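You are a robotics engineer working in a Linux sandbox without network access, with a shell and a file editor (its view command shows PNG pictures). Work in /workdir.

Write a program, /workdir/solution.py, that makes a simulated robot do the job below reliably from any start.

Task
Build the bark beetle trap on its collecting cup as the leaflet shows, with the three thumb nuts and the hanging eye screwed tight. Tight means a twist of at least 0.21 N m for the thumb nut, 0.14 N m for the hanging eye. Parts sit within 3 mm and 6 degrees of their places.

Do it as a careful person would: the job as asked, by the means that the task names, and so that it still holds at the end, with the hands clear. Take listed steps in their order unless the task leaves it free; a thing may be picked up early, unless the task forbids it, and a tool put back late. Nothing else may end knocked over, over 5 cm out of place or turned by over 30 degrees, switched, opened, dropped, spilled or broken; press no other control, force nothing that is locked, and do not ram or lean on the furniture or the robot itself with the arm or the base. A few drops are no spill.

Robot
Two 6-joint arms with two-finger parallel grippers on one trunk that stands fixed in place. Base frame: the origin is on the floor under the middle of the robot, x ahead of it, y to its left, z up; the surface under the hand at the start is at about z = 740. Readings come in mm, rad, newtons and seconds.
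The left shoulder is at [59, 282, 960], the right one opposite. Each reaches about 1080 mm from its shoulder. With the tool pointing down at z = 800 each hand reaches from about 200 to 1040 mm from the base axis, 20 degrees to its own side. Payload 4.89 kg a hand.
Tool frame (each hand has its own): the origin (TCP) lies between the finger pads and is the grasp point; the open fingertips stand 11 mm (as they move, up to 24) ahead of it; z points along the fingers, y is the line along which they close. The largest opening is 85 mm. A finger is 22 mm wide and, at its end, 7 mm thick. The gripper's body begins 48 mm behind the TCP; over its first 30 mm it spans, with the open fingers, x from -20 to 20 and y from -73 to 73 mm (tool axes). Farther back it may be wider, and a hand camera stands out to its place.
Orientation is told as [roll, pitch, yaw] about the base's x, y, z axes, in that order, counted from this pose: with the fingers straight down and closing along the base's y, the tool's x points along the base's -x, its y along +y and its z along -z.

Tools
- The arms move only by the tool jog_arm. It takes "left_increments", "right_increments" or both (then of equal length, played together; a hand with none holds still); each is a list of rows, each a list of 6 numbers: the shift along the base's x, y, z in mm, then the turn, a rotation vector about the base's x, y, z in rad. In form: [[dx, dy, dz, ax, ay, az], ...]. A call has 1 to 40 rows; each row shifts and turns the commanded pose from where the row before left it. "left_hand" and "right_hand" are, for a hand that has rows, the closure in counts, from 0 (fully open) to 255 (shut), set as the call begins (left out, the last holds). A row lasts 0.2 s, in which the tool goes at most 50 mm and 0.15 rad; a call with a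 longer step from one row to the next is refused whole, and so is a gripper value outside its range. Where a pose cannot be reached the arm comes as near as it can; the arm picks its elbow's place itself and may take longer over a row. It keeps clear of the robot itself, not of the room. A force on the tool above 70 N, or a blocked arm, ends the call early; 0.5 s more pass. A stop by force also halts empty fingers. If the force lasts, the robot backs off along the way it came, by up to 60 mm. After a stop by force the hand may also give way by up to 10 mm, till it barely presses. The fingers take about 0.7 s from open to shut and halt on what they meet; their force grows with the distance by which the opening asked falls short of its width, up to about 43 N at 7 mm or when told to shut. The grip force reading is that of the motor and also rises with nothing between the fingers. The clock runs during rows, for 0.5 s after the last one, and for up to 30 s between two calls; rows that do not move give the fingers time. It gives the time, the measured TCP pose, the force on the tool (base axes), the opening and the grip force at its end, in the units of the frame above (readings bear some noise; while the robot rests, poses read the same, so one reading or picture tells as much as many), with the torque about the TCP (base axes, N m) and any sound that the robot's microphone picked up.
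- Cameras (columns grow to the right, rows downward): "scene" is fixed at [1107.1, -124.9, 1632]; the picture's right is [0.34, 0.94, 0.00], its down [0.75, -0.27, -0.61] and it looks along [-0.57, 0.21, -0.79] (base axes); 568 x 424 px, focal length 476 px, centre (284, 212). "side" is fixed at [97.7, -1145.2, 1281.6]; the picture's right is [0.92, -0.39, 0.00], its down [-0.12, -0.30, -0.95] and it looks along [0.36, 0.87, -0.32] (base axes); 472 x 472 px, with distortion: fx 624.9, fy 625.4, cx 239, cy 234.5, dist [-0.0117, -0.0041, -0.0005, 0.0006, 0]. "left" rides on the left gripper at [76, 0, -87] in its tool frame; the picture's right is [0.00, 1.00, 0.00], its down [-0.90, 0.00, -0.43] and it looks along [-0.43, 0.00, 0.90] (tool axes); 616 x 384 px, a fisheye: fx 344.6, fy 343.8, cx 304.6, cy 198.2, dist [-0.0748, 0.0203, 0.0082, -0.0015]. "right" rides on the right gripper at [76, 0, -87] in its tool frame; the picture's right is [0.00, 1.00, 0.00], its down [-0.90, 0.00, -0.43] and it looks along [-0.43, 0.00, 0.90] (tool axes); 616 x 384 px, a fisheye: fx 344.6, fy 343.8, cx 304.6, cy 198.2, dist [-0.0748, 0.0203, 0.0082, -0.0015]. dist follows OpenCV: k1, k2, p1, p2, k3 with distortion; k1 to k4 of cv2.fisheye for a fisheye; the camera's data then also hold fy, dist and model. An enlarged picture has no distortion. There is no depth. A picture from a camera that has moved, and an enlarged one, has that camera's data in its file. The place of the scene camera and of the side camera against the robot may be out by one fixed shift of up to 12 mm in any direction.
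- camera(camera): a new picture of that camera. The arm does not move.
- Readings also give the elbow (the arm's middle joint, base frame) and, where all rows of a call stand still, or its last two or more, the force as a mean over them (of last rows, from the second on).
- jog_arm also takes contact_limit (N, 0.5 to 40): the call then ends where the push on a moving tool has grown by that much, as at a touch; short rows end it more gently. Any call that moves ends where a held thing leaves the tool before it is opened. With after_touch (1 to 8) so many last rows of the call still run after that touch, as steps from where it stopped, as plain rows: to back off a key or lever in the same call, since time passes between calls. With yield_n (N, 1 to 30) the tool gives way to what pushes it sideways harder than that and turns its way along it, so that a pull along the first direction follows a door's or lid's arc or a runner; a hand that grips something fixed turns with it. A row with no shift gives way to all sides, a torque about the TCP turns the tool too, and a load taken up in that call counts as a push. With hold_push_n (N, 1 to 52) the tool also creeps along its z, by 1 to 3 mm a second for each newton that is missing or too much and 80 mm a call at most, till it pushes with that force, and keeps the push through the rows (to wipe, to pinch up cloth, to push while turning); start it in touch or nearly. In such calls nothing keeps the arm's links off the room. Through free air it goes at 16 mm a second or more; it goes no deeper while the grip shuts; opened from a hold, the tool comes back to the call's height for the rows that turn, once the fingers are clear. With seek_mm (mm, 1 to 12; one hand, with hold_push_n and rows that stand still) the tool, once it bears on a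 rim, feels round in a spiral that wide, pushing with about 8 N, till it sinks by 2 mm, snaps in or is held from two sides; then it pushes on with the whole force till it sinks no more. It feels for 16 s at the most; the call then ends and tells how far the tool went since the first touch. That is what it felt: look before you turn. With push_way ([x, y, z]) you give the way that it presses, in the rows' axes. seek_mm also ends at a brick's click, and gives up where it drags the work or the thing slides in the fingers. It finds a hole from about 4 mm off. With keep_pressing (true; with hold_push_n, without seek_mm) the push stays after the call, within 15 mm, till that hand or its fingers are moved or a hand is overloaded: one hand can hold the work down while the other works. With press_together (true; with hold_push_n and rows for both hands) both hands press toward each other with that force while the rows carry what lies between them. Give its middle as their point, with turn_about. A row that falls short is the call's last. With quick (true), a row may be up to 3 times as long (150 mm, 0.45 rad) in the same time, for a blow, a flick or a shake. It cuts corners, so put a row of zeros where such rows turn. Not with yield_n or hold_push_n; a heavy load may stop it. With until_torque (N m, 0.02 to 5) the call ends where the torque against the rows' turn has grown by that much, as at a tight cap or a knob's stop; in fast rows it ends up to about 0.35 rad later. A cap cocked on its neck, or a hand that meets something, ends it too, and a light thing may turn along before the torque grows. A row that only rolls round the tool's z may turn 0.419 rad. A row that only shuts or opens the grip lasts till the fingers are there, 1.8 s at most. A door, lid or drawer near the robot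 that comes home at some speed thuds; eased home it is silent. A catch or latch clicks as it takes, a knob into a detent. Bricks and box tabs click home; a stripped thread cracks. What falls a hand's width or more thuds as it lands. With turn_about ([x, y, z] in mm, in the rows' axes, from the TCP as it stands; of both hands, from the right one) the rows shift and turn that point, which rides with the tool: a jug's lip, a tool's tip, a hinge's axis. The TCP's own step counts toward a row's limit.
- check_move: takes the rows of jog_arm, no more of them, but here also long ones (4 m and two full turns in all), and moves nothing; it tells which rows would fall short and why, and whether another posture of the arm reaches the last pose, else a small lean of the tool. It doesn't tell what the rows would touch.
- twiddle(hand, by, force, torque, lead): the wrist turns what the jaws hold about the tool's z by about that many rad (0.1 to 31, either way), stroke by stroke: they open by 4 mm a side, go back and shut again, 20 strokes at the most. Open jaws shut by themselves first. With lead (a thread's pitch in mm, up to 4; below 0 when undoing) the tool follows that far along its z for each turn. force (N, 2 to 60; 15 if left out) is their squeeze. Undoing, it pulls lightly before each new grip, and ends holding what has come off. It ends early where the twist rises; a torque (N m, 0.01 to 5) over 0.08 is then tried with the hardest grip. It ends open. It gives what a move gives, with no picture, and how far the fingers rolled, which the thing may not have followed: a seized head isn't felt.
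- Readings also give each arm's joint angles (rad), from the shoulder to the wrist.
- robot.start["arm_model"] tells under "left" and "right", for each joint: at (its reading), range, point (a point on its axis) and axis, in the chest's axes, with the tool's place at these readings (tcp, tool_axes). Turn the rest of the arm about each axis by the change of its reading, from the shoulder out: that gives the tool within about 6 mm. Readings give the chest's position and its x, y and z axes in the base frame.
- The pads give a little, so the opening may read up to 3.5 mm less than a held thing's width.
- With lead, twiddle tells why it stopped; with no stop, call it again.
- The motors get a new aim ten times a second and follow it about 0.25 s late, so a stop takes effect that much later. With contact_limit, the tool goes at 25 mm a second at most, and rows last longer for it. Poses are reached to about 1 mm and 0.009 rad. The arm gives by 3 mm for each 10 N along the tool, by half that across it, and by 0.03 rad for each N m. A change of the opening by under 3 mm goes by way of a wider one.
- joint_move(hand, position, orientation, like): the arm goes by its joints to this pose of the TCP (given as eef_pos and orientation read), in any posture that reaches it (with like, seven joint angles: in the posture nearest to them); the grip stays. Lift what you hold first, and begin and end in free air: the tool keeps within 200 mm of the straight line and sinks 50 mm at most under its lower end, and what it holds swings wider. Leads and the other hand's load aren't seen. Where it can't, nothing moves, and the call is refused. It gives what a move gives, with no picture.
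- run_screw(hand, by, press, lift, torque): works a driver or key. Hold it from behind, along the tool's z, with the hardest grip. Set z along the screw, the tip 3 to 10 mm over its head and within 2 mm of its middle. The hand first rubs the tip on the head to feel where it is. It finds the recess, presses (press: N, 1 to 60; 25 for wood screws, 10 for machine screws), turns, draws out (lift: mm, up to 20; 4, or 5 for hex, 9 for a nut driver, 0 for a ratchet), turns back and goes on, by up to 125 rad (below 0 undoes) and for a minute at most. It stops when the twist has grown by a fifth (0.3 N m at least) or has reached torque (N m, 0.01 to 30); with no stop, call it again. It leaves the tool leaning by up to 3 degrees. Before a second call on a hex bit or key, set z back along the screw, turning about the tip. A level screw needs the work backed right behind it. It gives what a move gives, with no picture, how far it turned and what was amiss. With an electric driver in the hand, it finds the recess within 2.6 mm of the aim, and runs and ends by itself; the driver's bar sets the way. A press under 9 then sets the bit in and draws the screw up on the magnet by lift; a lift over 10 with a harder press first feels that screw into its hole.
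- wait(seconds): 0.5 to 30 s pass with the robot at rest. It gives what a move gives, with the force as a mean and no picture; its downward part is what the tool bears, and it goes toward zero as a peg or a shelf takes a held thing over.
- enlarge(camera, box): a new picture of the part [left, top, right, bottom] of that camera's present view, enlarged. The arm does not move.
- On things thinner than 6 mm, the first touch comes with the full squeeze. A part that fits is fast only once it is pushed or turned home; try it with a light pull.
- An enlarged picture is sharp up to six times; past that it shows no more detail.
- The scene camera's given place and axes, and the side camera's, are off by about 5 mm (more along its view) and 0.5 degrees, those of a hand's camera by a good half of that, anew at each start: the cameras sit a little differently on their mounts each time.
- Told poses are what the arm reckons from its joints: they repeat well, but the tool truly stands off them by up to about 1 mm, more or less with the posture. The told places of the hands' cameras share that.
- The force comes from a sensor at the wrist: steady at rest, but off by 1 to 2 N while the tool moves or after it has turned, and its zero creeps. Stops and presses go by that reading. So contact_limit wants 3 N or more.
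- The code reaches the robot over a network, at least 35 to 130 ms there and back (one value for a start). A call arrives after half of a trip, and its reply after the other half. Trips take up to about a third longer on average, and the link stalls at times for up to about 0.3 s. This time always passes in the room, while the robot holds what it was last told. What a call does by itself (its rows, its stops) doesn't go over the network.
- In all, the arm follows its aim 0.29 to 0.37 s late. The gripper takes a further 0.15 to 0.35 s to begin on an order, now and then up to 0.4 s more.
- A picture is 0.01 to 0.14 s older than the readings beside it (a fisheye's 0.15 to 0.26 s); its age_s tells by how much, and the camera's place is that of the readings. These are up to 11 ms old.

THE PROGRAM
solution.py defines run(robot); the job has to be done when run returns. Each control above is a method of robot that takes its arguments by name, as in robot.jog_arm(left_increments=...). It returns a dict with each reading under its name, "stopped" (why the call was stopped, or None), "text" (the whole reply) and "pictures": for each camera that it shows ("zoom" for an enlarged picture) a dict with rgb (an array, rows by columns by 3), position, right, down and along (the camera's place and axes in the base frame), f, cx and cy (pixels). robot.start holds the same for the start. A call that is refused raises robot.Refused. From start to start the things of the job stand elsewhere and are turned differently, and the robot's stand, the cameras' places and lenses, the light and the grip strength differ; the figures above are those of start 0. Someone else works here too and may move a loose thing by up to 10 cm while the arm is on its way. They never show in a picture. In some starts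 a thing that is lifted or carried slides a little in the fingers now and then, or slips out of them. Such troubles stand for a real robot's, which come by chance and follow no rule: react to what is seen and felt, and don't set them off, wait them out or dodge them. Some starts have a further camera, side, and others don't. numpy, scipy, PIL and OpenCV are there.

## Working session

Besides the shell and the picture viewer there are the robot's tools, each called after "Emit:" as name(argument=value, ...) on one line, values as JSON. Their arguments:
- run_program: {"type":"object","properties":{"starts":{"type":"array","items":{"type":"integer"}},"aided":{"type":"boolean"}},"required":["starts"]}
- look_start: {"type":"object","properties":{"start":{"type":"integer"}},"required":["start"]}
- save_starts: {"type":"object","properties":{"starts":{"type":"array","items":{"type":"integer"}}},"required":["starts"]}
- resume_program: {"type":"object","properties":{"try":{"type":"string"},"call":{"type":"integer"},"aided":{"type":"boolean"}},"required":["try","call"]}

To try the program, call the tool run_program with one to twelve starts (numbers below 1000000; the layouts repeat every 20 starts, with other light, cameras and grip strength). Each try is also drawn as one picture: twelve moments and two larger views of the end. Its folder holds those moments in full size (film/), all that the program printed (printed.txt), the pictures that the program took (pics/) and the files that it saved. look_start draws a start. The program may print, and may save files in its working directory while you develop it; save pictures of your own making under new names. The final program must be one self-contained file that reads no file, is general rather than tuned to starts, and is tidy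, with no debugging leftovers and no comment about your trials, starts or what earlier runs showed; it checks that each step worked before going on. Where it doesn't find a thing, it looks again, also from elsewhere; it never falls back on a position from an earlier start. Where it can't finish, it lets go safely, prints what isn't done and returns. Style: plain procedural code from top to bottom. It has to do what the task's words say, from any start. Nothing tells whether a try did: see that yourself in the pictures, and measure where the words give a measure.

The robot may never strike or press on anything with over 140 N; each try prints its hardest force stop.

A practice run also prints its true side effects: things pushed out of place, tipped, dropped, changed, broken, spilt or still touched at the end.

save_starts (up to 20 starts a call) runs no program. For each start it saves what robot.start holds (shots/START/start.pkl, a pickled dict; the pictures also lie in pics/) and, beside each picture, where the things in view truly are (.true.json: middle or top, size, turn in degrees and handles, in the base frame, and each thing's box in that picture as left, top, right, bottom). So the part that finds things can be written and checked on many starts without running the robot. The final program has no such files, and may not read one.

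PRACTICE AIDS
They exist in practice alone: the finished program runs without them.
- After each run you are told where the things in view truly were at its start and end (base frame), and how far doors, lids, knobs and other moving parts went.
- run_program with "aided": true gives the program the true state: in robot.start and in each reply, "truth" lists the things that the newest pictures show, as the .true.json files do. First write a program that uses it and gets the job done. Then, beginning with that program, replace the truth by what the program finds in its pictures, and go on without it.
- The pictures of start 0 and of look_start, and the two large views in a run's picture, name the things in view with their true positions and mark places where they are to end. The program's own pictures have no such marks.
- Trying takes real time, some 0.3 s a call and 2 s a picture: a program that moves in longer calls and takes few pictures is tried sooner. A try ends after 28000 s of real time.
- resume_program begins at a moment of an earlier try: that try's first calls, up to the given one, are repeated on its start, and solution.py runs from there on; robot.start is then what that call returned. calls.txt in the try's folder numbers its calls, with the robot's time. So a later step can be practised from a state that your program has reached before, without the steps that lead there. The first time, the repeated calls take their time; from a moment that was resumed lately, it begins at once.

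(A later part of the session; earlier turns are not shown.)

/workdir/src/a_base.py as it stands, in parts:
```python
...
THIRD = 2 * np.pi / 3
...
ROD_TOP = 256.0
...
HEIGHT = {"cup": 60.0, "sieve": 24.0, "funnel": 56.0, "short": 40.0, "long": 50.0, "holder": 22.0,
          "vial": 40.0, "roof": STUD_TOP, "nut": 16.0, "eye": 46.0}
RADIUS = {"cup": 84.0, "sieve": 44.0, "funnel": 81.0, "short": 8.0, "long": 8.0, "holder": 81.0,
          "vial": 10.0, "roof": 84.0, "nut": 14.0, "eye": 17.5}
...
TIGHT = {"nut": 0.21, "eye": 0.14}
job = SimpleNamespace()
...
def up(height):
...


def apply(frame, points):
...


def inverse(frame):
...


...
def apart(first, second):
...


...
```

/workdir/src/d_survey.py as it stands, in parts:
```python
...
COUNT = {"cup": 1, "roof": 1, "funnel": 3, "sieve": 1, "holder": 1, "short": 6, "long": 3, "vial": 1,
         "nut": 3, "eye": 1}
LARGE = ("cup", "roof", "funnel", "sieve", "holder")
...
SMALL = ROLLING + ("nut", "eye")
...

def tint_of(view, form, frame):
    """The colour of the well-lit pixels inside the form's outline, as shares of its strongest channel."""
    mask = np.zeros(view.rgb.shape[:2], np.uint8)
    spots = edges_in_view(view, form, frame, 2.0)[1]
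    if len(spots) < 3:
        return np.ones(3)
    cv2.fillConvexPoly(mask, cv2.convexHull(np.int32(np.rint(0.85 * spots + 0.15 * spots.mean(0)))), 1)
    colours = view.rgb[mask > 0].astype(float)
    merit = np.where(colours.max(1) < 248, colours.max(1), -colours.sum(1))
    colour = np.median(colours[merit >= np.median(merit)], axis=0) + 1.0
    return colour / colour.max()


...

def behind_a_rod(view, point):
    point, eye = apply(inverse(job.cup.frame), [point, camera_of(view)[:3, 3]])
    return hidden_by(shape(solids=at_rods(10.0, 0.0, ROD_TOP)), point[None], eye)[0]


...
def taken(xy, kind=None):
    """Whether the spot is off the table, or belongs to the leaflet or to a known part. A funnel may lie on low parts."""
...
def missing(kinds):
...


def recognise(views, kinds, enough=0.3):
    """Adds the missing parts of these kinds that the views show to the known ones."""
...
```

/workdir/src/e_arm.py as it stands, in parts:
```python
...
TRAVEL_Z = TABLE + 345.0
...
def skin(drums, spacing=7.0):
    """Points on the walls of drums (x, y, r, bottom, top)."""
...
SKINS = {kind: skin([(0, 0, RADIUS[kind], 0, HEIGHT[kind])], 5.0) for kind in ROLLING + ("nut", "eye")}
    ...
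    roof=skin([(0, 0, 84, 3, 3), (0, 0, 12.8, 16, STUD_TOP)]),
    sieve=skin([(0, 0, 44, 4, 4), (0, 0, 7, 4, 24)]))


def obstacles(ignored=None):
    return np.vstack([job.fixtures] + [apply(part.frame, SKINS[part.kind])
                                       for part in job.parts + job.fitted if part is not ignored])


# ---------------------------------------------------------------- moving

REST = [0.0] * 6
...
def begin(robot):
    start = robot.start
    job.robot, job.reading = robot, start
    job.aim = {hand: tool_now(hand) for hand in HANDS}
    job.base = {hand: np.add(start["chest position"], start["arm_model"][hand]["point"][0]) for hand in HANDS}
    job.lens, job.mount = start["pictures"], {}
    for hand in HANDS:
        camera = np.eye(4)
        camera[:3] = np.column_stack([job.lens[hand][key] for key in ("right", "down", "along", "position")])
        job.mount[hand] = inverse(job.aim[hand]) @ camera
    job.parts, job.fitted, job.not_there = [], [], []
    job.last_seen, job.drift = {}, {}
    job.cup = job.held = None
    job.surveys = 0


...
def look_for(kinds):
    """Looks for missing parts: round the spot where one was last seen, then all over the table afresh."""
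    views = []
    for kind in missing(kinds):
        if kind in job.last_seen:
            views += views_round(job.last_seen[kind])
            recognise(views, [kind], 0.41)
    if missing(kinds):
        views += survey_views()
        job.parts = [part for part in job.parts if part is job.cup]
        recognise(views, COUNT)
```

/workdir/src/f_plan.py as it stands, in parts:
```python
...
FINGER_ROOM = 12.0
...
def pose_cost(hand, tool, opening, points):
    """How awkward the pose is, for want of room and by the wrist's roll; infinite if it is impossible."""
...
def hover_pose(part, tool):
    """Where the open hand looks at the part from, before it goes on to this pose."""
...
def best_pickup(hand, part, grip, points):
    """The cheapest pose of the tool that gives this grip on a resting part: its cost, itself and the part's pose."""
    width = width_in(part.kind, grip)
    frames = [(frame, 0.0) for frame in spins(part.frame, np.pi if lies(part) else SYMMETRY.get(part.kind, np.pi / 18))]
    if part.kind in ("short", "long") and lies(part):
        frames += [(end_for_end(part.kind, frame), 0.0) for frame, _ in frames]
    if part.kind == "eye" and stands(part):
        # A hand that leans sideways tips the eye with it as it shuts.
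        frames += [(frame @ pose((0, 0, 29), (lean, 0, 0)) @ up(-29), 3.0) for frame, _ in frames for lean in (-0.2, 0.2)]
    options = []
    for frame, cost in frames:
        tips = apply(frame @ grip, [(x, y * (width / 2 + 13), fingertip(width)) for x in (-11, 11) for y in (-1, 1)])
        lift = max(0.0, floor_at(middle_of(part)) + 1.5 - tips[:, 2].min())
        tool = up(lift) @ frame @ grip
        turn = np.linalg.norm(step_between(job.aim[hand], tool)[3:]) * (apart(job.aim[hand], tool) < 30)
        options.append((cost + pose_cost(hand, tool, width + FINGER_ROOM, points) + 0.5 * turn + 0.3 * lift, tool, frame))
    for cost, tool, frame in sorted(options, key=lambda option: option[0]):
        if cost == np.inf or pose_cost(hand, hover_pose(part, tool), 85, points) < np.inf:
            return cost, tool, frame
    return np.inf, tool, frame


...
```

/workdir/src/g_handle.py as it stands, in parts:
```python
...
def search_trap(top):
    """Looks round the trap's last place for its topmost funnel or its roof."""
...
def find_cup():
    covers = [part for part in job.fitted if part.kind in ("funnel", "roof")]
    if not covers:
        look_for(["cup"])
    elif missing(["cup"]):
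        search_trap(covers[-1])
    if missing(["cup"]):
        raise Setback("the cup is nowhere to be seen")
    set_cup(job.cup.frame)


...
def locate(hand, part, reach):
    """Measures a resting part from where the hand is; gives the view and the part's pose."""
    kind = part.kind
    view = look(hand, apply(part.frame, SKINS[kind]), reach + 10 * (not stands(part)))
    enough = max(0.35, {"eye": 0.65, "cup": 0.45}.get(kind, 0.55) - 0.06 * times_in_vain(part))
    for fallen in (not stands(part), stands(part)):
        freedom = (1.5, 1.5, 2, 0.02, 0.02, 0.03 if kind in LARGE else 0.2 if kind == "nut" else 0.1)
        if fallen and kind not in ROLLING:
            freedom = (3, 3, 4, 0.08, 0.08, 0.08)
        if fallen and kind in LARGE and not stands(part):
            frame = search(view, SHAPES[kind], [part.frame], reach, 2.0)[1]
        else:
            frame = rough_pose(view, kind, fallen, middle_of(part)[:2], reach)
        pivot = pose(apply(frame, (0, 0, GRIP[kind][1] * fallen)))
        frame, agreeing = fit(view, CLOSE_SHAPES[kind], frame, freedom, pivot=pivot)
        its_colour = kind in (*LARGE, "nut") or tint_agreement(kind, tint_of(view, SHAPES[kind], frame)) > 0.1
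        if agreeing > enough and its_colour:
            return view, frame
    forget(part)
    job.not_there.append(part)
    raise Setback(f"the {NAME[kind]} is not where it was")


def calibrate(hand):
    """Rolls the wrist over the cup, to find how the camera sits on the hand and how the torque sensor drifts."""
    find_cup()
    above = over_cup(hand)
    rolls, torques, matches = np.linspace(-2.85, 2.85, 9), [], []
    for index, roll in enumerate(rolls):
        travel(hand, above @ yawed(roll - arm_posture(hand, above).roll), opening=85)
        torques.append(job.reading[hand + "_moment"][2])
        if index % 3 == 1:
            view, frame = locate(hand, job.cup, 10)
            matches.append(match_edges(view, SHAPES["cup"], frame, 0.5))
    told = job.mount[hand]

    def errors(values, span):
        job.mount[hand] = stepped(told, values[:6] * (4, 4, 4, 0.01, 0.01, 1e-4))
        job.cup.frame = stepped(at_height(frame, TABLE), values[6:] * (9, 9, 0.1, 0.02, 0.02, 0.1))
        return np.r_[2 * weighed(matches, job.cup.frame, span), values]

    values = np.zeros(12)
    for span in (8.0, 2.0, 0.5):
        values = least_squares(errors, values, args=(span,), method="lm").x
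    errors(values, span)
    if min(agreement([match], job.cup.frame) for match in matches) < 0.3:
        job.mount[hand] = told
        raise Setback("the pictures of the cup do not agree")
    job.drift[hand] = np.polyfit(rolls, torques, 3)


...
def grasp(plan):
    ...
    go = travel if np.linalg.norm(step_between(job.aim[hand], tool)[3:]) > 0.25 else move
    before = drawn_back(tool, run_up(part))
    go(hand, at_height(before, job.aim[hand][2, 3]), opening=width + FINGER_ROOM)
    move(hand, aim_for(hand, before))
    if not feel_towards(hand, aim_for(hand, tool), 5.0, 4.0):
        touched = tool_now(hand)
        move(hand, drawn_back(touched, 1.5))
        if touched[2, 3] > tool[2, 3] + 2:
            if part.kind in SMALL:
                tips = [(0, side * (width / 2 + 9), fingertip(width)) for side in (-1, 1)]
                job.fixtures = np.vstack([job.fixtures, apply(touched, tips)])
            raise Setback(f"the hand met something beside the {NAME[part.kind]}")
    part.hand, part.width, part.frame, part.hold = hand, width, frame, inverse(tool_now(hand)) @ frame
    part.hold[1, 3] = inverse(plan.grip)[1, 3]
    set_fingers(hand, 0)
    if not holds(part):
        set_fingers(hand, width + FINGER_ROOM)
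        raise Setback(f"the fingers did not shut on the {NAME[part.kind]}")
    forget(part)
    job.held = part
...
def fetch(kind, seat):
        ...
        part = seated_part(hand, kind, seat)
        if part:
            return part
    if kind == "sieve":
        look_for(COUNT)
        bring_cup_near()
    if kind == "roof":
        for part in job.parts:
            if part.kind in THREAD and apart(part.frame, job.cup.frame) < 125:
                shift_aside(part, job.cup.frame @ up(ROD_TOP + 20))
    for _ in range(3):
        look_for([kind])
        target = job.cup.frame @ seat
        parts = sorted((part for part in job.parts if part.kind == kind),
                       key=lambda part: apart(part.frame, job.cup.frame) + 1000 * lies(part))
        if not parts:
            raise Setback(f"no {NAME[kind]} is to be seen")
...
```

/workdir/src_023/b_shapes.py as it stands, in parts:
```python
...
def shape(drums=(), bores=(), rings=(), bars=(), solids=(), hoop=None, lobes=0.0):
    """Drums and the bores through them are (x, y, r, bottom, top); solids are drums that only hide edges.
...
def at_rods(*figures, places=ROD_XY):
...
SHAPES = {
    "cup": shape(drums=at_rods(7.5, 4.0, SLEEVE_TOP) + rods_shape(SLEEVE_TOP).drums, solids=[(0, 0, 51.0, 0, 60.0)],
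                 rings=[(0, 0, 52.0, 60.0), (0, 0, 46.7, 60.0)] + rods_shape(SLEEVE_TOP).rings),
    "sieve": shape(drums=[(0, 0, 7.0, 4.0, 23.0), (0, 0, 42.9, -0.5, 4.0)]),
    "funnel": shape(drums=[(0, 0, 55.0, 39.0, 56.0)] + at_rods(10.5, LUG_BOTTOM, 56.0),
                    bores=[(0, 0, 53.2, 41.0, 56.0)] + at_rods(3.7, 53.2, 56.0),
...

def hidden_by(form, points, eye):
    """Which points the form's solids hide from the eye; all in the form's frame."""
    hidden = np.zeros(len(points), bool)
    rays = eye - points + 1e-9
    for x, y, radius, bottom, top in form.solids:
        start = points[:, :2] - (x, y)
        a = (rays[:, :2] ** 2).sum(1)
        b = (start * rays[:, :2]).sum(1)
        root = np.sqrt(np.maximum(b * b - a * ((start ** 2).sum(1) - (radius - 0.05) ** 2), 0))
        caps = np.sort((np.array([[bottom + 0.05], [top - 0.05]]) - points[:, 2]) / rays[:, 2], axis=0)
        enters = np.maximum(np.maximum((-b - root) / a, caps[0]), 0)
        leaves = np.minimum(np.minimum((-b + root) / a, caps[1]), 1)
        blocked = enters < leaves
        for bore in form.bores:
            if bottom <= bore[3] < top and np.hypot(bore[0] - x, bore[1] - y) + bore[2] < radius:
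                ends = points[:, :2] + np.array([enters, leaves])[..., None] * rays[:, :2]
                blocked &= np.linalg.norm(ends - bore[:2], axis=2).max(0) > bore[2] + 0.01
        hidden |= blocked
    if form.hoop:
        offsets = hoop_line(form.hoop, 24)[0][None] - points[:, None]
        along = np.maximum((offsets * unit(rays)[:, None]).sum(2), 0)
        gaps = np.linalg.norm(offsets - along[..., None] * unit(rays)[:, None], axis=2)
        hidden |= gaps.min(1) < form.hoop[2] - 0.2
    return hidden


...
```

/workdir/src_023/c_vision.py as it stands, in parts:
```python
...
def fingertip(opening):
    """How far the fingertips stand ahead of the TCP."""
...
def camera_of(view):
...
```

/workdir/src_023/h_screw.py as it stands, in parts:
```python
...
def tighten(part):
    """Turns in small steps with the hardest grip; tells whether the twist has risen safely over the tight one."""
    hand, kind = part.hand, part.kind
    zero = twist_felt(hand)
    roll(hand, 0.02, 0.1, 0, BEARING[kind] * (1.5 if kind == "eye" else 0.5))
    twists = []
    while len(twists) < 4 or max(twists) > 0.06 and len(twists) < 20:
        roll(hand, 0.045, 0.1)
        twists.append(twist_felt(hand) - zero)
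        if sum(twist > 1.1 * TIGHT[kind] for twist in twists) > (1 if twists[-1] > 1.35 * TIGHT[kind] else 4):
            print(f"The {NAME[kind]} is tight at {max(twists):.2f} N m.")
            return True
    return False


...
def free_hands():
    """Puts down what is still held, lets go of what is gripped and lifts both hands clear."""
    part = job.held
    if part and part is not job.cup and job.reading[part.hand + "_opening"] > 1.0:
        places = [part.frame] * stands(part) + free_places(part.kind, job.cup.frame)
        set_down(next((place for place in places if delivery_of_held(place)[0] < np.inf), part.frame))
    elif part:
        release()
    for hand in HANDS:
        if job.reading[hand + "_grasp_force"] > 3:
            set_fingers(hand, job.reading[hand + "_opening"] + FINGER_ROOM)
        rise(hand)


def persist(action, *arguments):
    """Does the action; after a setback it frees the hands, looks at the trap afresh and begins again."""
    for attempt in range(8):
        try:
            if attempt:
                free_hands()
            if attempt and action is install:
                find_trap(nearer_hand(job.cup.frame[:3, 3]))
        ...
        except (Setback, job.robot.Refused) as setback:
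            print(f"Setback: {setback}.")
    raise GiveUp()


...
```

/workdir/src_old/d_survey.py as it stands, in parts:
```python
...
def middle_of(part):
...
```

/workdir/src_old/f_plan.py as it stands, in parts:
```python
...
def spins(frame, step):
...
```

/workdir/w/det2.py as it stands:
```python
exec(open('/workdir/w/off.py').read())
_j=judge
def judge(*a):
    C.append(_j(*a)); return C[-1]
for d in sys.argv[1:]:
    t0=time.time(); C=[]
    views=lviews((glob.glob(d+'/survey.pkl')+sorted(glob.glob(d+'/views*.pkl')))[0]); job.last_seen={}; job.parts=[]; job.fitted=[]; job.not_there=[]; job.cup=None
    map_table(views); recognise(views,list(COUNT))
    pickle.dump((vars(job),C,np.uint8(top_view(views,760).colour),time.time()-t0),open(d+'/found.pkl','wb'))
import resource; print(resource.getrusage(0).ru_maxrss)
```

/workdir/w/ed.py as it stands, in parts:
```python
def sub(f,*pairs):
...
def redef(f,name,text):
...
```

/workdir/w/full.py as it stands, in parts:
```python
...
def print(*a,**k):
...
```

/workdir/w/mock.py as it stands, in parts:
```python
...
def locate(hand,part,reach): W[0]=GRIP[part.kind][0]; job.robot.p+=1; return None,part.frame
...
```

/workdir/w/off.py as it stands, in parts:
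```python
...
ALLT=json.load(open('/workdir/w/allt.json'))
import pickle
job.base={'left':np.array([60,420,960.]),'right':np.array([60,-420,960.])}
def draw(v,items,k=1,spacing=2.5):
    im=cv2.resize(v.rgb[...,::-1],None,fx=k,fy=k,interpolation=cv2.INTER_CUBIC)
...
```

View /workdir/w/a.png

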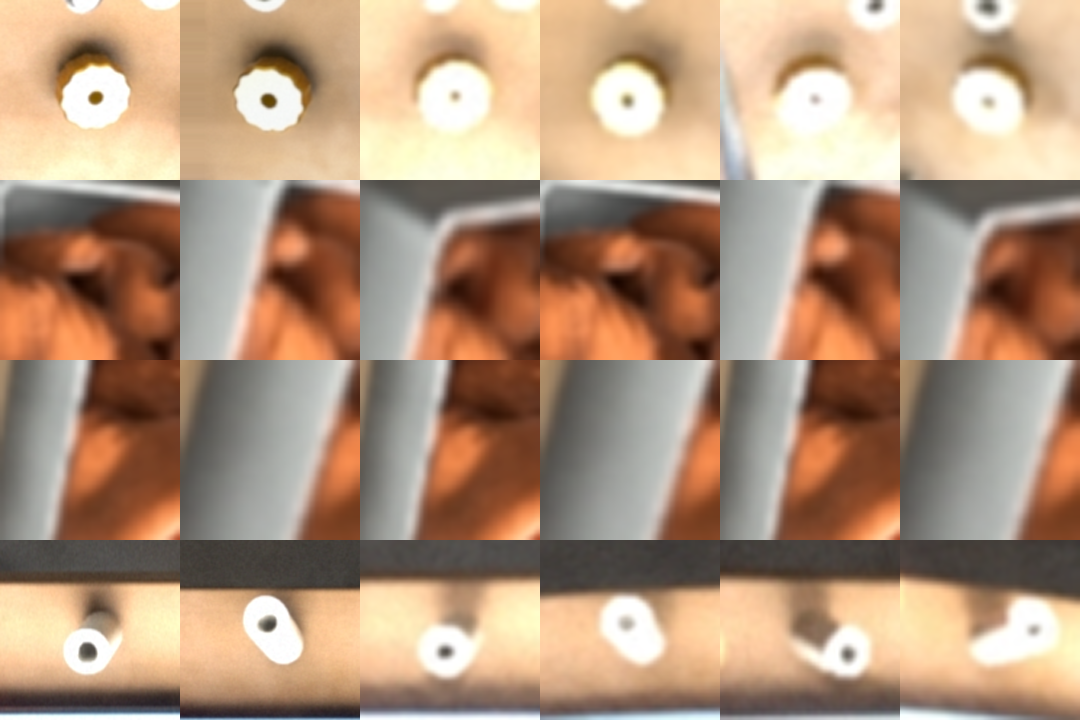

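```bash
cd /workdir && cp -r src src_024 && for d in runs/02[2-4]*; do grep -B3 'is not where it was' $d/trace.txt | grep -E 'locate|Setback' | cut -c1-60 | tr '\n' ' '; echo; done | grep -v '^$' | cut -c1-700; cat w/ed.py; python3 w/l.py runs/024_start85 840 850 | cut -c1-200
```

```text
Setback: the fingers did not shut on the drain sieve.   fit102_014_locate 0.19 [ 0.1   1.69  0.28  3.66  4.22 -0.0 Setback: the drain sieve is not where it was.   fit335_098_locate 0.30 [ -0.15   1.09  -4.51 -39.2   61.58 Setback: the funnel is not where it was.   fit348_103_locate 0.31 [  1.88  -0.42  -4.36 -44.56  64.64 Setback: the funnel is not where it was.   fit361_108_locate 0.24 [  0.22  -0.7   -3.72 -18.77  24.2  Setback: the funnel is not where it was. 
  fit084_018_locate 0.21 [ 0.38  0.76 -0.14 -6.45 12.37 -0.2 Setback: the drain sieve is not where it was. 
  fit135_018_locate 0.38 [ -1.45  -0.65  -2.3   -3.86 113.4    fit135_019_locate 0.08 [ -0.14   2.01  -0.31   6.8  -10.22 sSetback: the funnel is not where it was call 135   fit195_028_locate 0.36 [ -0.95  -1.07  -3.77 -12.22 114.65   fit195_029_locate 0.10 [  0.16  -2.01   0.75 -13.91  -8.15 sSetback: the funnel is not where it was call 195   fit289_048_locate 0.40 [ -4.1    0.02  -1.23   1.55  12.3    fit289_049_locate 0.31 [ -4.59   3.92  -0.37 -65.23   8.12 sSetback: the hanging eye is not where it was call 289   fit338_054_locate 0.50 [ -0.55  -0.33  -0.48  17.22   0.48   fit338_055_locate 0.56 [ -3.15   1.36   6.89 -13.36  21.29 sSetback: the hanging eye is not where it was call 338   
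  fit118_021_locate 0.15 [-2.45 -0.64 -0.74 57.17 54.3   2.1   fit118_022_locate 0.12 [ 0.28 -0.84  1.15 -1.3   8.71 -3.6 sSetback: the funnel is not where it was call 118   fit190_034_locate 0.15 [  1.58  -2.91  -1.1   23.14 221.82   fit190_035_locate 0.12 [-0.79 -1.58 -1.25 17.57  2.41 21.5 sSetback: the funnel is not where it was call 190   fit239_040_locate 0.19 [  0.43  -1.78  -2.25  23.11  28.79   fit239_041_locate 0.14 [ 1.15 -0.04  0.16  6.2   6.41 10.6 sSetback: the funnel is not where it was call 239   fit253_046_locate 0.17 [  2.5   -0.7   -0.06 -45.86 -88.81   fit253_047_locate 0.11 [  0.31   0.35  -0.96  -1.33 -10.2  sSetback: the funnel is not where it was call 253   fit305_062
  fit041_001_locate 0.54 [0.26 0.11 1.86 4.92 1.25 5.34]   fit041_002_locate 0.54 [  2.77   0.26   0.9    4.15 -18.08 sSetback: the collecting cup is not where it was. call 41   fit098_016_locate 0.28 [  -1.05    1.29    0.04 -123.04      fit098_017_locate 0.11 [-0.05 -1.43 -1.46  5.83  4.06  5.2 sSetback: the funnel is not where it was call 98   fit166_030_locate 0.42 [  1.21  -2.29  -1.84 -23.68  -0.22   fit166_031_locate 0.13 [ -0.3    1.47   0.68  -3.78 -14.29 sSetback: the funnel is not where it was call 166   fit227_050_locate 0.56 [-0.28 -1.08  0.11 -0.47 34.03 11.5   fit227_051_locate 0.30 [  0.02   1.52   1.45   0.63 -83.41 sSetback: the hanging eye is not where it was call 227   fi
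  fit135_024_locate 0.20 [   2.74    6.55    2.69   35.93 -2   fit135_025_locate 0.17 [ 1.41  1.65  5.77 10.15  4.65  2.3 sSetback: the funnel is not where it was call 135   fit185_030_locate 0.18 [-2.36  5.66 -2.4  70.38 28.01 36.8   fit185_031_locate 0.10 [-0.28  1.33 -2.79 18.97  0.9   5.4 sSetback: the funnel is not where it was call 185   fit234_036_locate 0.17 [ 1.87  1.66  2.69 90.81 -3.21 11.1   fit234_037_locate 0.12 [ -0.27  -0.29  -1.14  30.28 -14.53 sSetback: the funnel is not where it was call 234   fit284_042_locate 0.13 [ -2.25   0.96  -1.02 -43.68  22.4    fit284_043_locate 0.12 [ 0.9  -0.88 -1.04 24.73  4.93  9.5 sSetback: the funnel is not where it was call 284   fit393_066
  fit088_014_locate 0.17 [-0.44 -1.11  0.67 26.53 -5.93  7.1   fit088_015_locate 0.09 [ 0.6   1.3   0.76 -6.51  4.79 15.2 sSetback: the funnel is not where it was call 88 sSetback: the short spacer needs another grip call 210   fit214_057_locate 0.04 [-0.41  0.16 -0.23  0.27 -0.82  0.0   fit214_058_locate 0.26 [  0.39   0.43   0.2   28.63   1.11 sSetback: the short spacer is not where it was call 214 
  fit088_014_locate 0.20 [  3.3    2.13  -6.03 117.89   7.27   fit088_015_locate 0.10 [-1.05 -2.56  1.04  1.51 -9.52 -7.9 sSetback: the funnel is not where it was call 88   fit101_020_locate 0.16 [  7.17  -3.69   5.83 -85.4  -88.25   fit101_021_locate 0.13 [ 2.2  -0.15  1.73 15.07  1.02 -6.4 sSetback: the funnel is not where it was call 101   fit114_026_locate 0.09 [  0.16  -0.92   2.83 -11.73 -38.84   fit114_027_locate 0.07 [  0.95  -0.91   1.41   7.97  14.07 sSetback: the funnel is not where it was call 114   fit195_043_locate 0.17 [   0.62   -1.56   -1.06   -7.98      fit195_044_locate 0.12 [ -0.34   1.    -0.38 -37.65  40.25 sSetback: the hanging eye is not where it was call 195   fit209
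  fit131_029_locate 0.25 [  -1.69    8.92    5.75  124.06      fit131_030_locate 0.09 [ -0.34   0.47   2.17   2.6  -21.04 sSetback: the funnel is not where it was call 131   fit144_035_locate 0.10 [  0.66   0.6    4.69   9.94 -31.55   fit144_036_locate 0.09 [ 0.56 -0.93 -1.05 14.54  1.43 -6.4 sSetback: the funnel is not where it was call 144   fit305_085_locate 0.47 [   1.58    0.07    1.25   -8.88      fit305_086_locate 0.67 [-5.5   1.01  2.59  0.6  41.87 92.4 sSetback: the thumb nut is not where it was call 305 
  fit088_014_locate 0.19 [-1.28  1.98  1.94 45.81 -2.62  3.6   fit088_015_locate 0.13 [-0.48  0.92  0.4  -9.62 -8.88 15.7 sSetback: the funnel is not where it was call 88 
  fit130_026_locate 0.20 [  4.51   0.12  11.14 128.21 214.58   fit130_027_locate 0.09 [-0.49 -1.46  1.4  15.45  8.43 -9.7 sSetback: the funnel is not where it was call 130   fit146_032_locate 0.20 [  1.6   -3.01   1.9  -45.08 -30.34   fit146_033_locate 0.12 [ -0.98   0.52   0.34   4.17 -27.39 sSetback: the funnel is not where it was call 146   fit209_052_locate 0.18 [ -0.3   -0.77  -1.   -17.55  -3.87   fit209_053_locate 0.15 [  0.92   0.49   0.11 -42.81 -27.16 sSetback: the hanging eye is not where it was call 209   fit223_058_locate 0.43 [-0.36  0.49 -0.29  1.14  6.16 51.    fit223_059_locate 0.22 [  0.05  -0.02   2.21 -65.1  -69.32 sSetback: the hanging eye is not where it was call 223   
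  fit101_018_locate 0.46 [ -6.7   -1.78   2.38 222.67 -97.54   fit101_019_locate 0.14 [ -0.78  -0.1   -2.34   0.64  15.78 sSetback: the funnel is not where it was call 101   fit182_035_locate 0.12 [-0.42 -1.88  0.35 17.5  35.45  6.1   fit182_036_locate 0.06 [-1.58 -0.89  0.33  8.04  4.6  -3.8 sSetback: the funnel is not where it was call 182   fit253_058_locate 0.39 [ -2.79   0.5    5.95 -30.55 -46.47   fit253_059_locate 0.22 [ -0.22   1.03   0.74 -22.54 -16.2  sSetback: the hanging eye is not where it was call 253   fit268_064_locate 0.49 [ -0.62  -0.34  -0.25   2.14  33.34   fit268_065_locate 0.42 [-6.06 -2.76  0.45 44.18 -4.35 27.2 sSetback: the hanging eye is not where it was call 268 
  fit088_014_locate 0.19 [  3.13   3.48   0.38  93.1  -35.52   fit088_015_locate 0.18 [  1.01  -0.48  -1.52  21.4    5.99 sSetback: the funnel is not where it was call 88   fit138_020_locate 0.37 [   4.16    1.23   -1.47 -183.28  -   fit138_021_locate 0.19 [-0.86 -0.92 -0.74 -1.24 -5.7  18.2 sSetback: the funnel is not where it was call 138   fit187_026_locate 0.19 [ 1.21  1.52 -1.16  3.93  1.57 -3.6   fit187_027_locate 0.12 [  0.73  -1.72   1.63  -2.16 -14.57 sSetback: the funnel is not where it was call 187   fit247_036_locate 0.16 [  0.27  -0.03  -1.19  16.65  48.07   fit247_037_locate 0.12 [-0.22 -0.12 -1.83 13.65 15.14 36.2 sSetback: the funnel is not where it was call 247   fit339_054_
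  fit067_007_locate 0.53 [-0.18  0.56 -0.24  2.4   3.33 -1.4   fit067_008_locate 0.53 [  1.7   -1.56  -1.25   2.78 -16.65 sSetback: the collecting cup is not where it was. call 67   fit108_020_locate 0.36 [  1.     1.69  -1.44 -77.64  56.28   fit108_021_locate 0.12 [  0.2   -0.16   0.74  -9.02 -13.47 sSetback: the funnel is not where it was call 108   fit121_026_locate 0.14 [ 0.98  0.22 -0.39 -9.53 -3.82  6.5   fit121_027_locate 0.20 [  0.29   0.11  -0.87 -59.04  20.82 sSetback: the funnel is not where it was call 121   fit189_040_locate 0.21 [ -0.3   -1.18   2.85  21.87  31.89   fit189_041_locate 0.18 [ 2.19 -0.39 -1.6  -0.74 20.51 25.5 sSetback: the funnel is not where it was call 189   fi
  fit607_180_locate 0.04 [ -1.55   0.02  -0.31  -5.33   5.69   fit607_181_locate 0.08 [ -4.71   0.08  -2.06 -11.61  -9.81 Setback: the thumb nut is not where it was. call 607 
  fit679_186_locate 0.25 [ -0.21  -0.33   0.85   1.1   -7.98   fit679_187_locate 0.27 [  0.92   0.2   -0.22  37.68 -68.45 Setback: the thumb nut is not where it was. call 679   fit782_202_locate 0.03 [-1.07  0.07 -1.57 -0.61 -4.9  -1.9   fit782_203_locate 0.05 [  -1.35   -0.94    1.16 -172.89  - Setback: the thumb nut is not where it was. call 782 
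  fit091_015_locate 0.11 [ -0.13  -1.18  -0.75 -11.74 -18.35   fit091_016_locate 0.18 [-9.32  1.34  2.07 38.86 59.81 -2.7 Setback: the drain sieve is not where it was. call 91   fit306_100_locate 0.53 [ 0.35  0.28 -1.19 -1.19  1.44  0.9   fit306_101_locate 0.53 [ 0.37  0.29 -1.2  -1.24  1.48  0.9 Setback: the lure holder is not where it was. call 306   fit537_175_locate 0.25 [ 0.5   1.46 -1.58 19.46 -7.9  86.5   fit537_176_locate 0.28 [  0.6    1.01  -0.31  91.89 -25.52 Setback: the thumb nut is not where it was. call 537   fit635_191_locate 0.29 [-0.86 -0.67  0.05  4.54 10.75 15.8   fit635_192_locate 0.31 [-1.1  -0.7   1.32 24.82  8.11 40.9 Setback: the thumb nut is not where it was. call 6
def sub(f,*pairs):
    s=open('/workdir/'+f).read()
    for a,b in pairs:
        assert a in s,(f,a); s=s.replace(a,b)
    open('/workdir/'+f,'w').write(s)
def redef(f,name,text):
    import re
    s=open('/workdir/'+f).read(); a=s.index('def '+name+'('); m=re.search(r'\n\n\n(?=\S|$)',s[a:]); b=a+m.end()
    open('/workdir/'+f,'w').write(s[:a]+(text.strip('\n')+'\n\n\n' if text.strip() else '')+s[b:])Traceback (most recent call last):
  File "/workdir/w/l.py", line 4, in <module>
    d=glob.glob('/workdir/runs/'+sys.argv[1])[0]; a,b=int(sys.argv[2]),int(sys.argv[3])
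      ~~~~~~~~~~~~~~~~~~~~~~~~~~~~~~~~~~~~~~~^^^
IndexError: list index out of range
```

```bash
cd /workdir && python3 w/l.py runs/024_start89 560 600 | cut -c1-190
```

```text
Traceback (most recent call last):
  File "/workdir/w/l.py", line 4, in <module>
    d=glob.glob('/workdir/runs/'+sys.argv[1])[0]; a,b=int(sys.argv[2]),int(sys.argv[3])
      ~~~~~~~~~~~~~~~~~~~~~~~~~~~~~~~~~~~~~~~^^^
IndexError: list index out of range
```

```bash
cd /workdir && python3 w/l.py 024_start85 840 850 | cut -c1-200;  python3 w/l.py 024_start89 560 598 | cut -c1-190
```

```text
840 L 1x[0 0 0|-0.04]  > 720.0 -65.6 1010.3 | .00 .00 2.20 F -0 -1 0 M .11 -.05 .09 o 27.6  
841 L 1x[0 0 0|-0.04]  > 720.0 -65.6 1010.3 | .00 .00 2.16 F -1 0 -0 M -.03 -.08 .11 o 27.2  
842 L 1x[0 0 0|-0.04]  > 720.0 -65.6 1010.3 | .00 .00 2.11 F 0 -0 0 M .02 -.01 .07 o 27.2  
843 L 1x[0 0 0|-0.04]  > 719.9 -65.6 1010.3 | .00 .00 2.07 F -0 -0 -0 M .08 -.04 .00 o 26.7  
844 L 1x[0 0 0|-0.04]  > 719.9 -65.6 1010.3 | .00 .00 2.02 F 0 -0 0 M .03 .05 -.03 o 26.5  
845 L 1x[0 0 0|-0.04]  > 719.9 -65.6 1010.3 | .00 .00 1.98 F -0 -1 -0 M .07 -.03 .18 o 26.0  
846 L 1x[0 0 0|-0.04]  > 719.9 -65.6 1010.3 | .00 .00 1.94 F 0 -0 0 M .04 .02 .34 o 26.0  
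847 L 1x[0 0 0|-0.04]  > 719.9 -65.6 1010.3 | .00 .00 1.89 F -0 -1 -0 M .17 -.08 .30 o 26.0  
848 L 1x[0 0 0|-0.04]  > 719.8 -65.6 1010.3 | .00 .00 1.85 F -0 -1 -0 M .06 .01 .43 o 26.0  ## The thumb nut is tight at 0.40 N m. call 848
849 L 1x[0 0 0|0.00] o42 > 719.8 -65.6 1010.3 | .00 .00 1.84 F 0 -1 -0 M .11 .06 .03 o 42.4  
850 L 6x[0 0 75|0.00]  > 719.6 -65.4 1084.6 | .00 .00 1.84 F -0 -0 -0 M .03 -.05 -.01 o 42.4  ## Fitted: thumb nut. call 850 | ## install nut real 2641 call 850
560 R 7x[0 1 -16|-0.00]  co5.0 > 859.8 -410.3 771.0 | .01 -.00 .49 F 1 1 0 M -.14 .12 .01 o 40.0  
561 R 1x[0 0 0|0.00] o0 > 859.8 -410.2 771.0 | .01 -.00 .49 F 0 1 1 M -.12 .08 .02 o 26.1  
562 R 12x[0 0 313|0.00]  > 859.5 -410.1 1084.7 | .01 -.00 .49 F 0 1 -1 M -.14 .06 -.01 o 26.1  
563 R 15x[-163 512 0|0.33]  > 696.5 102.0 1084.6 | .01 .01 .82 F -1 2 -1 M -.37 -.15 .02 o 26.1  
564 R 3x[0 -0 -44|0.00]  > 696.8 102.0 1040.4 | .01 .01 .82 F -1 2 -1 M -.30 -.20 .01 o 26.1  
565 pic g .88 [ .16 -.14 .11 -3.76 .18 152.85] | g .89 [ .12 -.14 .16 -4.45 -.56 152.77]
566 pic g .40 [ .91 1.1 .02 -.88 -.06 -9.83] | g .40 [ .95 1.16 .03 -.65 -.22 -9.99]
567 pic measure_trap .37 [ .18 .15 . -. . -.48]
568 R 3x[-9 -12 -9|0.14]  > 687.3 90.4 1031.2 | .01 .01 .97 F -2 3 -2 M -.42 -.24 .00 o 26.1  
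569 R 12x[0 -0 -17|0.00]  co4.0 > 687.1 90.5 1028.1 | .01 .01 .97 F -0 0 1 M -.02 -.06 .00 o 26.1 row 6 : the force on the tool changed by as much as was asked; the commanded pose now lies o
570 R 2x[0 0 13|0.00]  > 687.8 90.6 1041.2 | .01 .01 .97 F -0 -0 -0 M .06 -.03 -.02 o 26.1  
571 R 2x[10 13 0|0.01]  > 696.6 103.1 1041.1 | .01 .00 .97 F -0 0 -1 M -.02 -.03 .00 o 26.1  
572 pic g .88 [-.02 -.01 .04 -.72 -.77 -.7 ] | g .88 [-.03 -.01 .05 -.66 -1.15 -.15]
573 pic g .41 [-.41 -.31 .09 -.52 .03 2.48] | g .40 [-.43 -.35 .07 -.65 .14 2.42]
574 pic measure_trap .36 [-.03 .11 -. -. . .06]
575 R 2x[-9 -13 -10|0.00]  > 687.6 90.0 1031.3 | .01 .00 .97 F 0 1 -0 M -.07 .06 .00 o 26.1  
576 R 12x[-0 -0 -17|0.00]  co4.0 > 688.0 90.2 1026.7 | .01 .00 .97 F -0 -0 -1 M .03 -.06 .01 o 26.1 row 7 : the force on the tool changed by as much as was asked; the commanded pose now lies
577 R 2x[0 0 15|0.00]  > 687.0 89.8 1041.4 | .01 .00 .97 F -0 -0 -1 M .06 -.06 .00 o 26.1  
578 R 2x[9 13 0|0.00]  > 696.1 102.7 1041.6 | .01 .00 .97 F -1 -1 -0 M .12 -.12 .00 o 26.1  
579 pic g .89 [-. -. . .68 .45 -.13] | g .88 [ .01 . -.02 .48 .5 -.05]
580 pic g .42 [ .05 -. -.12 -1.37 .48 2.77] | g .44 [ .12 -.26 -.21 -2.07 .43 6.27]
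581 pic measure_trap .36 [-.12 .5 . -. . .23]
582 R 2x[-10 -13 -10|0.01]  > 686.3 89.9 1031.7 | .01 .00 .98 F -0 -1 -0 M .12 -.05 .00 o 26.1  
583 R 12x[-0 -0 -18|-0.00]  co4.0 > 686.5 90.1 1027.8 | .01 .00 .98 F 1 0 1 M -.01 .05 .01 o 26.1 row 6 : the force on the tool changed by as much as was asked; the commanded pose now lies o
584 R 2x[0 0 14|0.00]  > 686.5 89.9 1041.1 | .01 .00 .98 F -0 0 -1 M -.08 -.03 -.01 o 26.1  
585 R 2x[10 14 -0|0.00]  > 695.9 103.7 1040.8 | .01 .00 .98 F 0 0 -0 M -.06 .01 -.01 o 26.1  
586 pic g .88 [-.02 -. .03 -1.09 -.68 -1.31] | g .88 [-.02 -.01 .02 -1.04 -.5 -1.36]
587 pic g .43 [-.13 .11 .06 -.59 .13 -.94] | g .45 [-.08 .06 .09 -.79 -.04 -.74]
588 pic measure_trap .41 [-.07 .3 -. -. . .13]
589 R 2x[-9 -12 -9|-0.00]  > 686.9 91.5 1031.5 | .01 .00 .98 F 0 1 -1 M -.16 .05 .00 o 26.1  
590 R 12x[0 0 -17|0.00]  co4.0 > 687.9 91.7 1026.9 | .00 .00 .98 F 0 -1 0 M .07 -.03 -.01 o 26.1 row 6 : the force on the tool changed by as much as was asked; the commanded pose now lies on
591 R 2x[0 0 14|0.00]  > 687.5 91.9 1041.7 | .01 .00 .98 F 0 -0 -1 M .02 -.03 -.02 o 26.1  
592 R 2x[8 12 0|-0.00]  > 695.4 103.4 1042.0 | .01 .00 .98 F 1 -0 -0 M .05 .11 -.02 o 26.1  
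593 pic g .87 [ .03 .01 -.04 .12 .88 1.64] | g .87 [ .06 . -.09 .19 1.54 .9 ]
594 pic g .43 [ .27 -.68 -.18 -1.51 .97 -.91] | g .43 [ .29 -.74 -.2 -1.71 .92 -.84]
595 pic measure_trap .38 [-.33 .17 -.01 -. -. .81]
596 R 2x[-8 -14 -11|0.00]  > 688.2 90.0 1031.1 | .01 .00 .98 F 0 -0 -0 M .09 -.01 .00 o 26.1  
597 R 12x[-0 -0 -17|-0.00]  co4.0 > 688.5 90.6 1017.1 | .01 .00 .98 F 0 2 -0 M .07 .06 -.01 o 26.1 row 11 : the force on the tool changed by as much as was asked; the commanded pose now liesTraceback (most recent call last):
  File "/workdir/w/l.py", line 15, in <module>
    k=ast.literal_eval(m[3])
    return _convert(node_or_string)
    return dict(zip(map(_convert, node.keys),
                    map(_convert, node.values)))
    return _convert_signed_num(node)
    return _convert_num(node)
    _raise_malformed_node(node)
    ~~~~~~~~~~~~~~~~~~~~~^^^^^^
    raise ValueError(msg + f': {node!r}')
ValueError: malformed node or string on line 1: <ast.Call object at 0x7f1b0451b390>
```

```bash
cd /workdir && cat > /tmp/e.py <<'E'
exec(open('/workdir/w/ed.py').read())
sub('src/h_screw.py',("(1 if twists[-1] > 1.35 * TIGHT[kind] else 4)","(1 if max(twists[-2:]) > 1.35 * TIGHT[kind] else 4)"),
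('''    part = job.held
    if part and part is not job.cup and''','''    job.balked += [tool for tool in job.aim.values() if tool[2, 3] < TRAVEL_Z - 5 and not job.held]
    part = job.held
    if part and part is not job.cup and'''))
sub('src/g_handle.py',
('''            view, frame = locate(hand, job.cup, 10)
''','''            view, seen = locate(hand, job.cup, 10)
            frame = max(spins(seen, THIRD), key=lambda option: option[:3, 0] @ job.cup.frame[:3, 0])
'''),
('''{"eye": 0.65, "cup": 0.45}.get(kind, 0.55)''','''(0.45 if kind in LARGE else 0.65 if kind == "eye" else 0.55)'''),
('''            if part.kind in SMALL:
                tips = [(0, side * (width / 2 + 9), fingertip(width)) for side in (-1, 1)]
                job.fixtures = np.vstack([job.fixtures, apply(touched, tips)])
''',''),
("apart(part.frame, job.cup.frame) < 125","apart(part.frame, job.cup.frame) < 150"),
('''    covers = [part for part in job.fitted if part.kind in ("funnel", "roof")]
    if not covers:
''','''    if not covers():
'''),("search_trap(covers[-1])","search_trap(covers()[-1])"))
sub('src/b_shapes.py',('''def hidden_by(''','''def covers():
    """The fitted parts that overhang the cup, from the lowest up."""
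    return [part for part in job.fitted if part.kind in ("funnel", "roof")]


def hidden_by('''))
redef('src/d_survey.py','behind_a_rod','''
def behind_the_trap(view, point):
    point, eye = apply(inverse(job.cup.frame), [point, camera_of(view)[:3, 3]])
    solids = at_rods(10.0, 0.0, ROD_TOP)
    for part in covers():
        z = part.seat[2, 3]
        solids.append((0, 0, 90.0, z, z + 15) if part.kind == "roof" else (0, 0, 62.0, 0, z + HEIGHT["funnel"]))
    return hidden_by(shape(solids=solids), point[None], eye)[0]
''')
sub('src/d_survey.py',("behind_a_rod","behind_the_trap"),
('''def tint_of(view, form, frame):
    """The colour of the well-lit pixels inside the form's outline, as shares of its strongest channel."""
''','''def tint_of(view, form, frame):
    """The colour of the well-lit pixels inside the form's outline, as shares of its strongest channel.
    Of a nut, whose flat top may mirror a lamp, the darker pixels count."""
'''),
('''    merit = np.where(colours.max(1) < 248''','''    if form is SHAPES["nut"]:
        colours = colours[colours.sum(1) <= np.percentile(colours.sum(1), 25)]
    merit = np.where(colours.max(1) < 248'''))
redef('src/e_arm.py','obstacles','''
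def obstacles(ignored=None):
    """Points on all that a hand could meet. As it comes straight down, the roof's edge reaches to the table."""
    eaves = [apply(job.cup.frame, EAVES) for part in job.fitted if part.kind == "roof"]
    skins = [apply(part.frame, SKINS[part.kind]) for part in job.parts + job.fitted if part is not ignored]
    return np.vstack([job.fixtures] + eaves + skins)
''')
sub('src/e_arm.py',('''(0, 0, 7, 4, 24)]))
''','''(0, 0, 7, 4, 24)]))
EAVES = skin([(0, 0, RADIUS["roof"] + 6, 50, ROD_TOP - 20)])
'''),
("job.parts, job.fitted, job.not_there = [], [], []","job.parts, job.fitted, job.not_there, job.balked = [], [], [], []"),
('''        job.parts = [part for part in job.parts if part is job.cup]
        recognise(views, COUNT)
''','''        known, job.parts = job.parts, [part for part in job.parts if part is job.cup]
        recognise(views, COUNT)
        for part in known:  # What is hidden now may still be there.
            if missing([part.kind]) and not taken(middle_of(part)[:2], part.kind):
                job.parts.append(part)
'''))
sub('src/f_plan.py',
('''        options.append((cost + pose_cost(hand, tool, width + FINGER_ROOM, points) + 0.5 * turn + 0.3 * lift, tool, frame))
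    for cost, tool, frame in sorted(options, key=lambda option: option[0]):
        if cost == np.inf or pose_cost(hand, hover_pose(part, tool), 85, points) < np.inf:
            return cost, tool, frame
    return np.inf, tool, frame
''','''        repeats = sum((tool[:3, 1] @ other[:3, 1]) ** 2 for other in job.balked if apart(tool, other) < 25)
        cost += pose_cost(hand, tool, width + FINGER_ROOM, points) + 0.5 * turn + 0.3 * lift + 2 * repeats
        options.append((cost, tool, frame))
    best = (np.inf, tool, frame)
    for cost, tool, frame in sorted(options, key=lambda option: option[0]):
        if cost < best[0]:
            cost += max(0.0, pose_cost(hand, hover_pose(part, tool), 85, points) - 0.85)
            best = min(best, (cost, tool, frame), key=lambda option: option[0])
    return best
'''))
E
python3 /tmp/e.py; cat w/plan.py w/mock.py w/stress.py | head -150; grep -l not_there w/*.py
```

```text
exec(open('/workdir/w/off.py').read()); exec(open('/workdir/w/eyes.py').read())
O=[]
def grasp(plan):
    p=plan.part; c,tool,_=best_pickup(plan.hand,p,plan.grip,near_obstacles(p.frame,p)); p.hand=plan.hand; p.hold=inverse(plan.grip); forget(p); job.held=p
    t=lean_of(plan.grip@DOWN)
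    O.append(p.kind[:2]+('L' if plan.hand=='left' else '')+(f'~{t:.2f}' if t>.01 else '')+(f'[{c:.1f}]' if c>1.2 else ''))
def set_down(place):
    p=job.held; p.frame=place; job.parts.append(p); job.held=None; O[-1]+='>(%.0f,%.0f)'%tuple(place[:2,3])
def put(seat):
    p=job.held; c,f,h=delivery_of_held(job.cup.frame@seat); p.seat=inverse(job.cup.frame)@f; p.frame=f; job.held=None
    O[-1]+=(f'^{h}' if h else '')+(f'({c-.02*h:.1f})' if c-.02*h>1.2 else ''); return p
def find_trap(h): pass
def look_for(k): pass
def screw_down(p,s): pass
def bring_cup_near():
    place,way=handy_cup_place()
    if apart(place,job.cup.frame)>5:
        for p in way: shift_aside(p,place@up(ROD_TOP+20))
        pl=plan_transfer(job.cup,place,[0.0])
        if pl.cost==np.inf: O.append('NOCUP'); return
        grasp(pl); O[-1]+='(%.0f,%.0f)'%tuple(job.cup.frame[:2,3]); set_down(place)
_print=print
def print(*a,**k):
    if not str(a[0]).startswith('Fitted'): _print(*a,**k)
def loadj(s):
    J,C,im,dt=pickle.load(open(S[s]+'/found.pkl','rb')); vars(job).update(J); O.clear(); job.last_seen={}
    job.aim={h:tool_pose((470,SIDE[h]*500,1100)) for h in HANDS}
for s in map(int,sys.argv[1:]):
    loadj(s); t0=time.time()
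    try:
        for kind,seat in leaflet_steps(): install(kind,seat)
    except Setback as e: O.append('FAIL '+str(e))
    print(s,f'{time.time()-t0:.0f}s',' '.join(O).replace('0.','.'),flush=True)
exec(open('/workdir/w/off.py').read()); exec(open('/workdir/w/eyes.py').read())
class R:
    class Refused(Exception): pass
    def __init__(s):
        s.t={h:tool_pose((470,SIDE[h]*500,1100)) for h in HANDS}; s.o={h:85 for h in HANDS}; s.n=0; s.rows=0; s.m=0; s.p=0
    def rd(s,st=None):
        d={'stopped':st,'time':s.rows*.2}
        for h in HANDS:
            d[h+'_eef_pos']=s.t[h][:3,3].tolist(); d[h+'_orientation']=Rotation.from_matrix((s.t[h]@DOWN)[:3,:3]).as_euler('xyz').tolist()
            d[h+'_opening']=s.o[h]; d[h+'_joint angles']=[-SIDE[h]*arm_posture(h,s.t[h]).roll]; d[h+'_grasp_force']=0; d[h+'_moment']=[0,0,s.m]; d[h+'_ft_force']=[0,0,0]
        return d
    def jog_arm(s,**k):
        s.n+=1
        for h in HANDS:
            if h+'_increments' in k:
                rows=np.array(k[h+'_increments']); assert 0<len(rows)<=40; s.rows+=len(rows)+2.5
                for r in rows:
                    assert np.linalg.norm(r[:3])<=50 and (np.linalg.norm(r[3:])<=.15 or not r[:3].any() and np.linalg.norm(r[3:])<.419),r
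                    s.t[h]=stepped(s.t[h],r)
                    if not (arm_posture(h,s.t[h]).reaches or abs(arm_posture(h,s.t[h]).roll)>2.89): print('unreach',h,s.t[h][:3,3])
                if h+'_hand' in k: s.o[h]=max(85*(1-k[h+'_hand']/255),W[0]-1); s.m=0
                elif len(rows)==1: s.m+=.1
        return s.rd('tq' if k.get('until_torque') and s.n%5==0 else None)
W=[0]
def look(hand,points=None,margin=0):
    job.robot.p+=1; return SimpleNamespace(opening=job.reading[hand+'_opening'])
import traceback
def fit(view,form,frame,*a,**k):
    if traceback.extract_stack()[-2].name=='centre_on': return up(-.8)@frame,.8
    return frame,.8
def search(v,f,g,r): return .8,g[0]
def locate(hand,part,reach): W[0]=GRIP[part.kind][0]; job.robot.p+=1; return None,part.frame
def take_stock(): pass
def begin(r): job.robot=r; job.reading=r.rd(); job.aim={h:tool_now(h) for h in HANDS}
for s in map(int,sys.argv[1:]):
    J,C,im,dt=pickle.load(open(S[s]+'/found.pkl','rb')); vars(job).update(J); job.held=None; job.last_seen={}; job.drift={h:[0,0,.03,0] for h in HANDS}; r=R(); run(r); print(s,'calls',r.n,'pics',r.p,'t',r.rows*.2)
import sys; A=sys.argv[1:]; sys.argv[1:]=[]
exec(open('/workdir/w/plan.py').read())
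for seed in map(int,A):
  for s in range(20):
    loadj(s); R=np.random.default_rng(seed*100+s)
    for p in job.parts: p.frame=stepped(p.frame,np.r_[R.normal(0,1.5,2),0,0,0,R.normal(0,.08 if p.kind=='eye' else .02)])
    job.fixtures=job.fixtures.copy(); job.fixtures[-18*31:,0]+=R.normal(0,5); job.fixtures[:-18*31,:2]+=R.normal(0,2,2)
    try:
        for kind,seat in leaflet_steps(): install(kind,seat)
    except Setback as e: O.append('FAIL '+str(e))
    import re
    print(seed,s,*[o for o in O if 'FAIL' in o or 'NOCUP' in o or re.search(r'[\[(][3-9]\.',o)],flush=True)
w/det2.py
```

```bash
cd /workdir && cat > /tmp/e.py <<'E'
exec(open('/workdir/w/ed.py').read())
sub('src/h_screw.py',('''    job.balked += [tool for tool in job.aim.values() if tool[2, 3] < TRAVEL_Z - 5 and not job.held]
''',''),
('''            print(f"Setback: {setback}.")
''','''            print(f"Setback: {setback}.")
            job.balked += [tool for tool in job.aim.values() if tool[2, 3] < TRAVEL_Z - 5 and not job.held]
'''),
('''looks at the trap afresh and begins again."""''','''looks at the trap afresh and begins again.
    It notes how an empty hand stood at a setback, so that it comes turned another way next time."""'''))
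sub('src/e_arm.py',('''        recognise(views, COUNT)
        for part in known:  # What is hidden now may still be there.
            if missing([part.kind]) and not taken(middle_of(part)[:2], part.kind):
                job.parts.append(part)
''','''        recognise(views, COUNT, 0.41)
        for part in known:  # What the trap hides now may still be there.
            if missing([part.kind]) and not taken(middle_of(part)[:2], part.kind):
                job.parts.append(part)
        recognise(views, kinds)
'''))
sub('w/off.py',("import pickle\n","import pickle\njob.balked=[]\n"))
E
python3 /tmp/e.py; cat w/eyes.py | cut -c1-300; nproc; D=$(ls -d runs/*/ | while read d; do [ -f $d/found.pkl ] && echo ${d%/}; done); echo $D; echo $D runs/024_start{81,82,84,85,88,89,93,94,96,97,98} > /tmp/dirs; (cat /tmp/dirs | xargs -n 6 -P 4 python3 w/det2.py) 2>&1 | tail -5; python3 w/det3.py .3 $(cat /tmp/dirs)
```

```text
# approximate eye places from montage px
P={0:(279,181),1:(667,151),2:(1063,215),3:(1446,245),4:(1824,95),5:(329,487),6:(574,552),7:(982,717),8:(1450,514),9:(1810,460),10:(242,978),11:(630,924),12:(989,1099),13:(1462,967),14:(1827,879),15:(332,1419),16:(537,1351),17:(941,1469),18:(1431,1326),19:(1693,1326)}
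EYE={}
for s,(u,v) in P.items():
    c=u/.62-614*(s%5)+380; r=v/.62-620*(s//5)+40
    EYE[s]=map_points([(679-r,1023-c)],0)[0,:2]
S=open('/workdir/w/S').read().split()
2
runs/008_start12 runs/008_start14 runs/008_start15 runs/008_start16 runs/008_start17 runs/008_start6 runs/011_start0 runs/011_start2 runs/011_start4 runs/021_start21 runs/021_start23 runs/021_start25 runs/021_start27 runs/021_start28 runs/021_start29 runs/021_start30 runs/021_start31 runs/021_start33 runs/021_start38 runs/021_start39 runs/023_start61 runs/023_start62 runs/023_start63 runs/023_start64 runs/023_start66 runs/023_start67 runs/023_start69 runs/023_start70 runs/023_start72 runs/023_start74 runs/023_start75 runs/023_start78
Still running in the background as job /tmp/bash_jobs.1000/2bf7ec60b5d5 (pid 8743).
```

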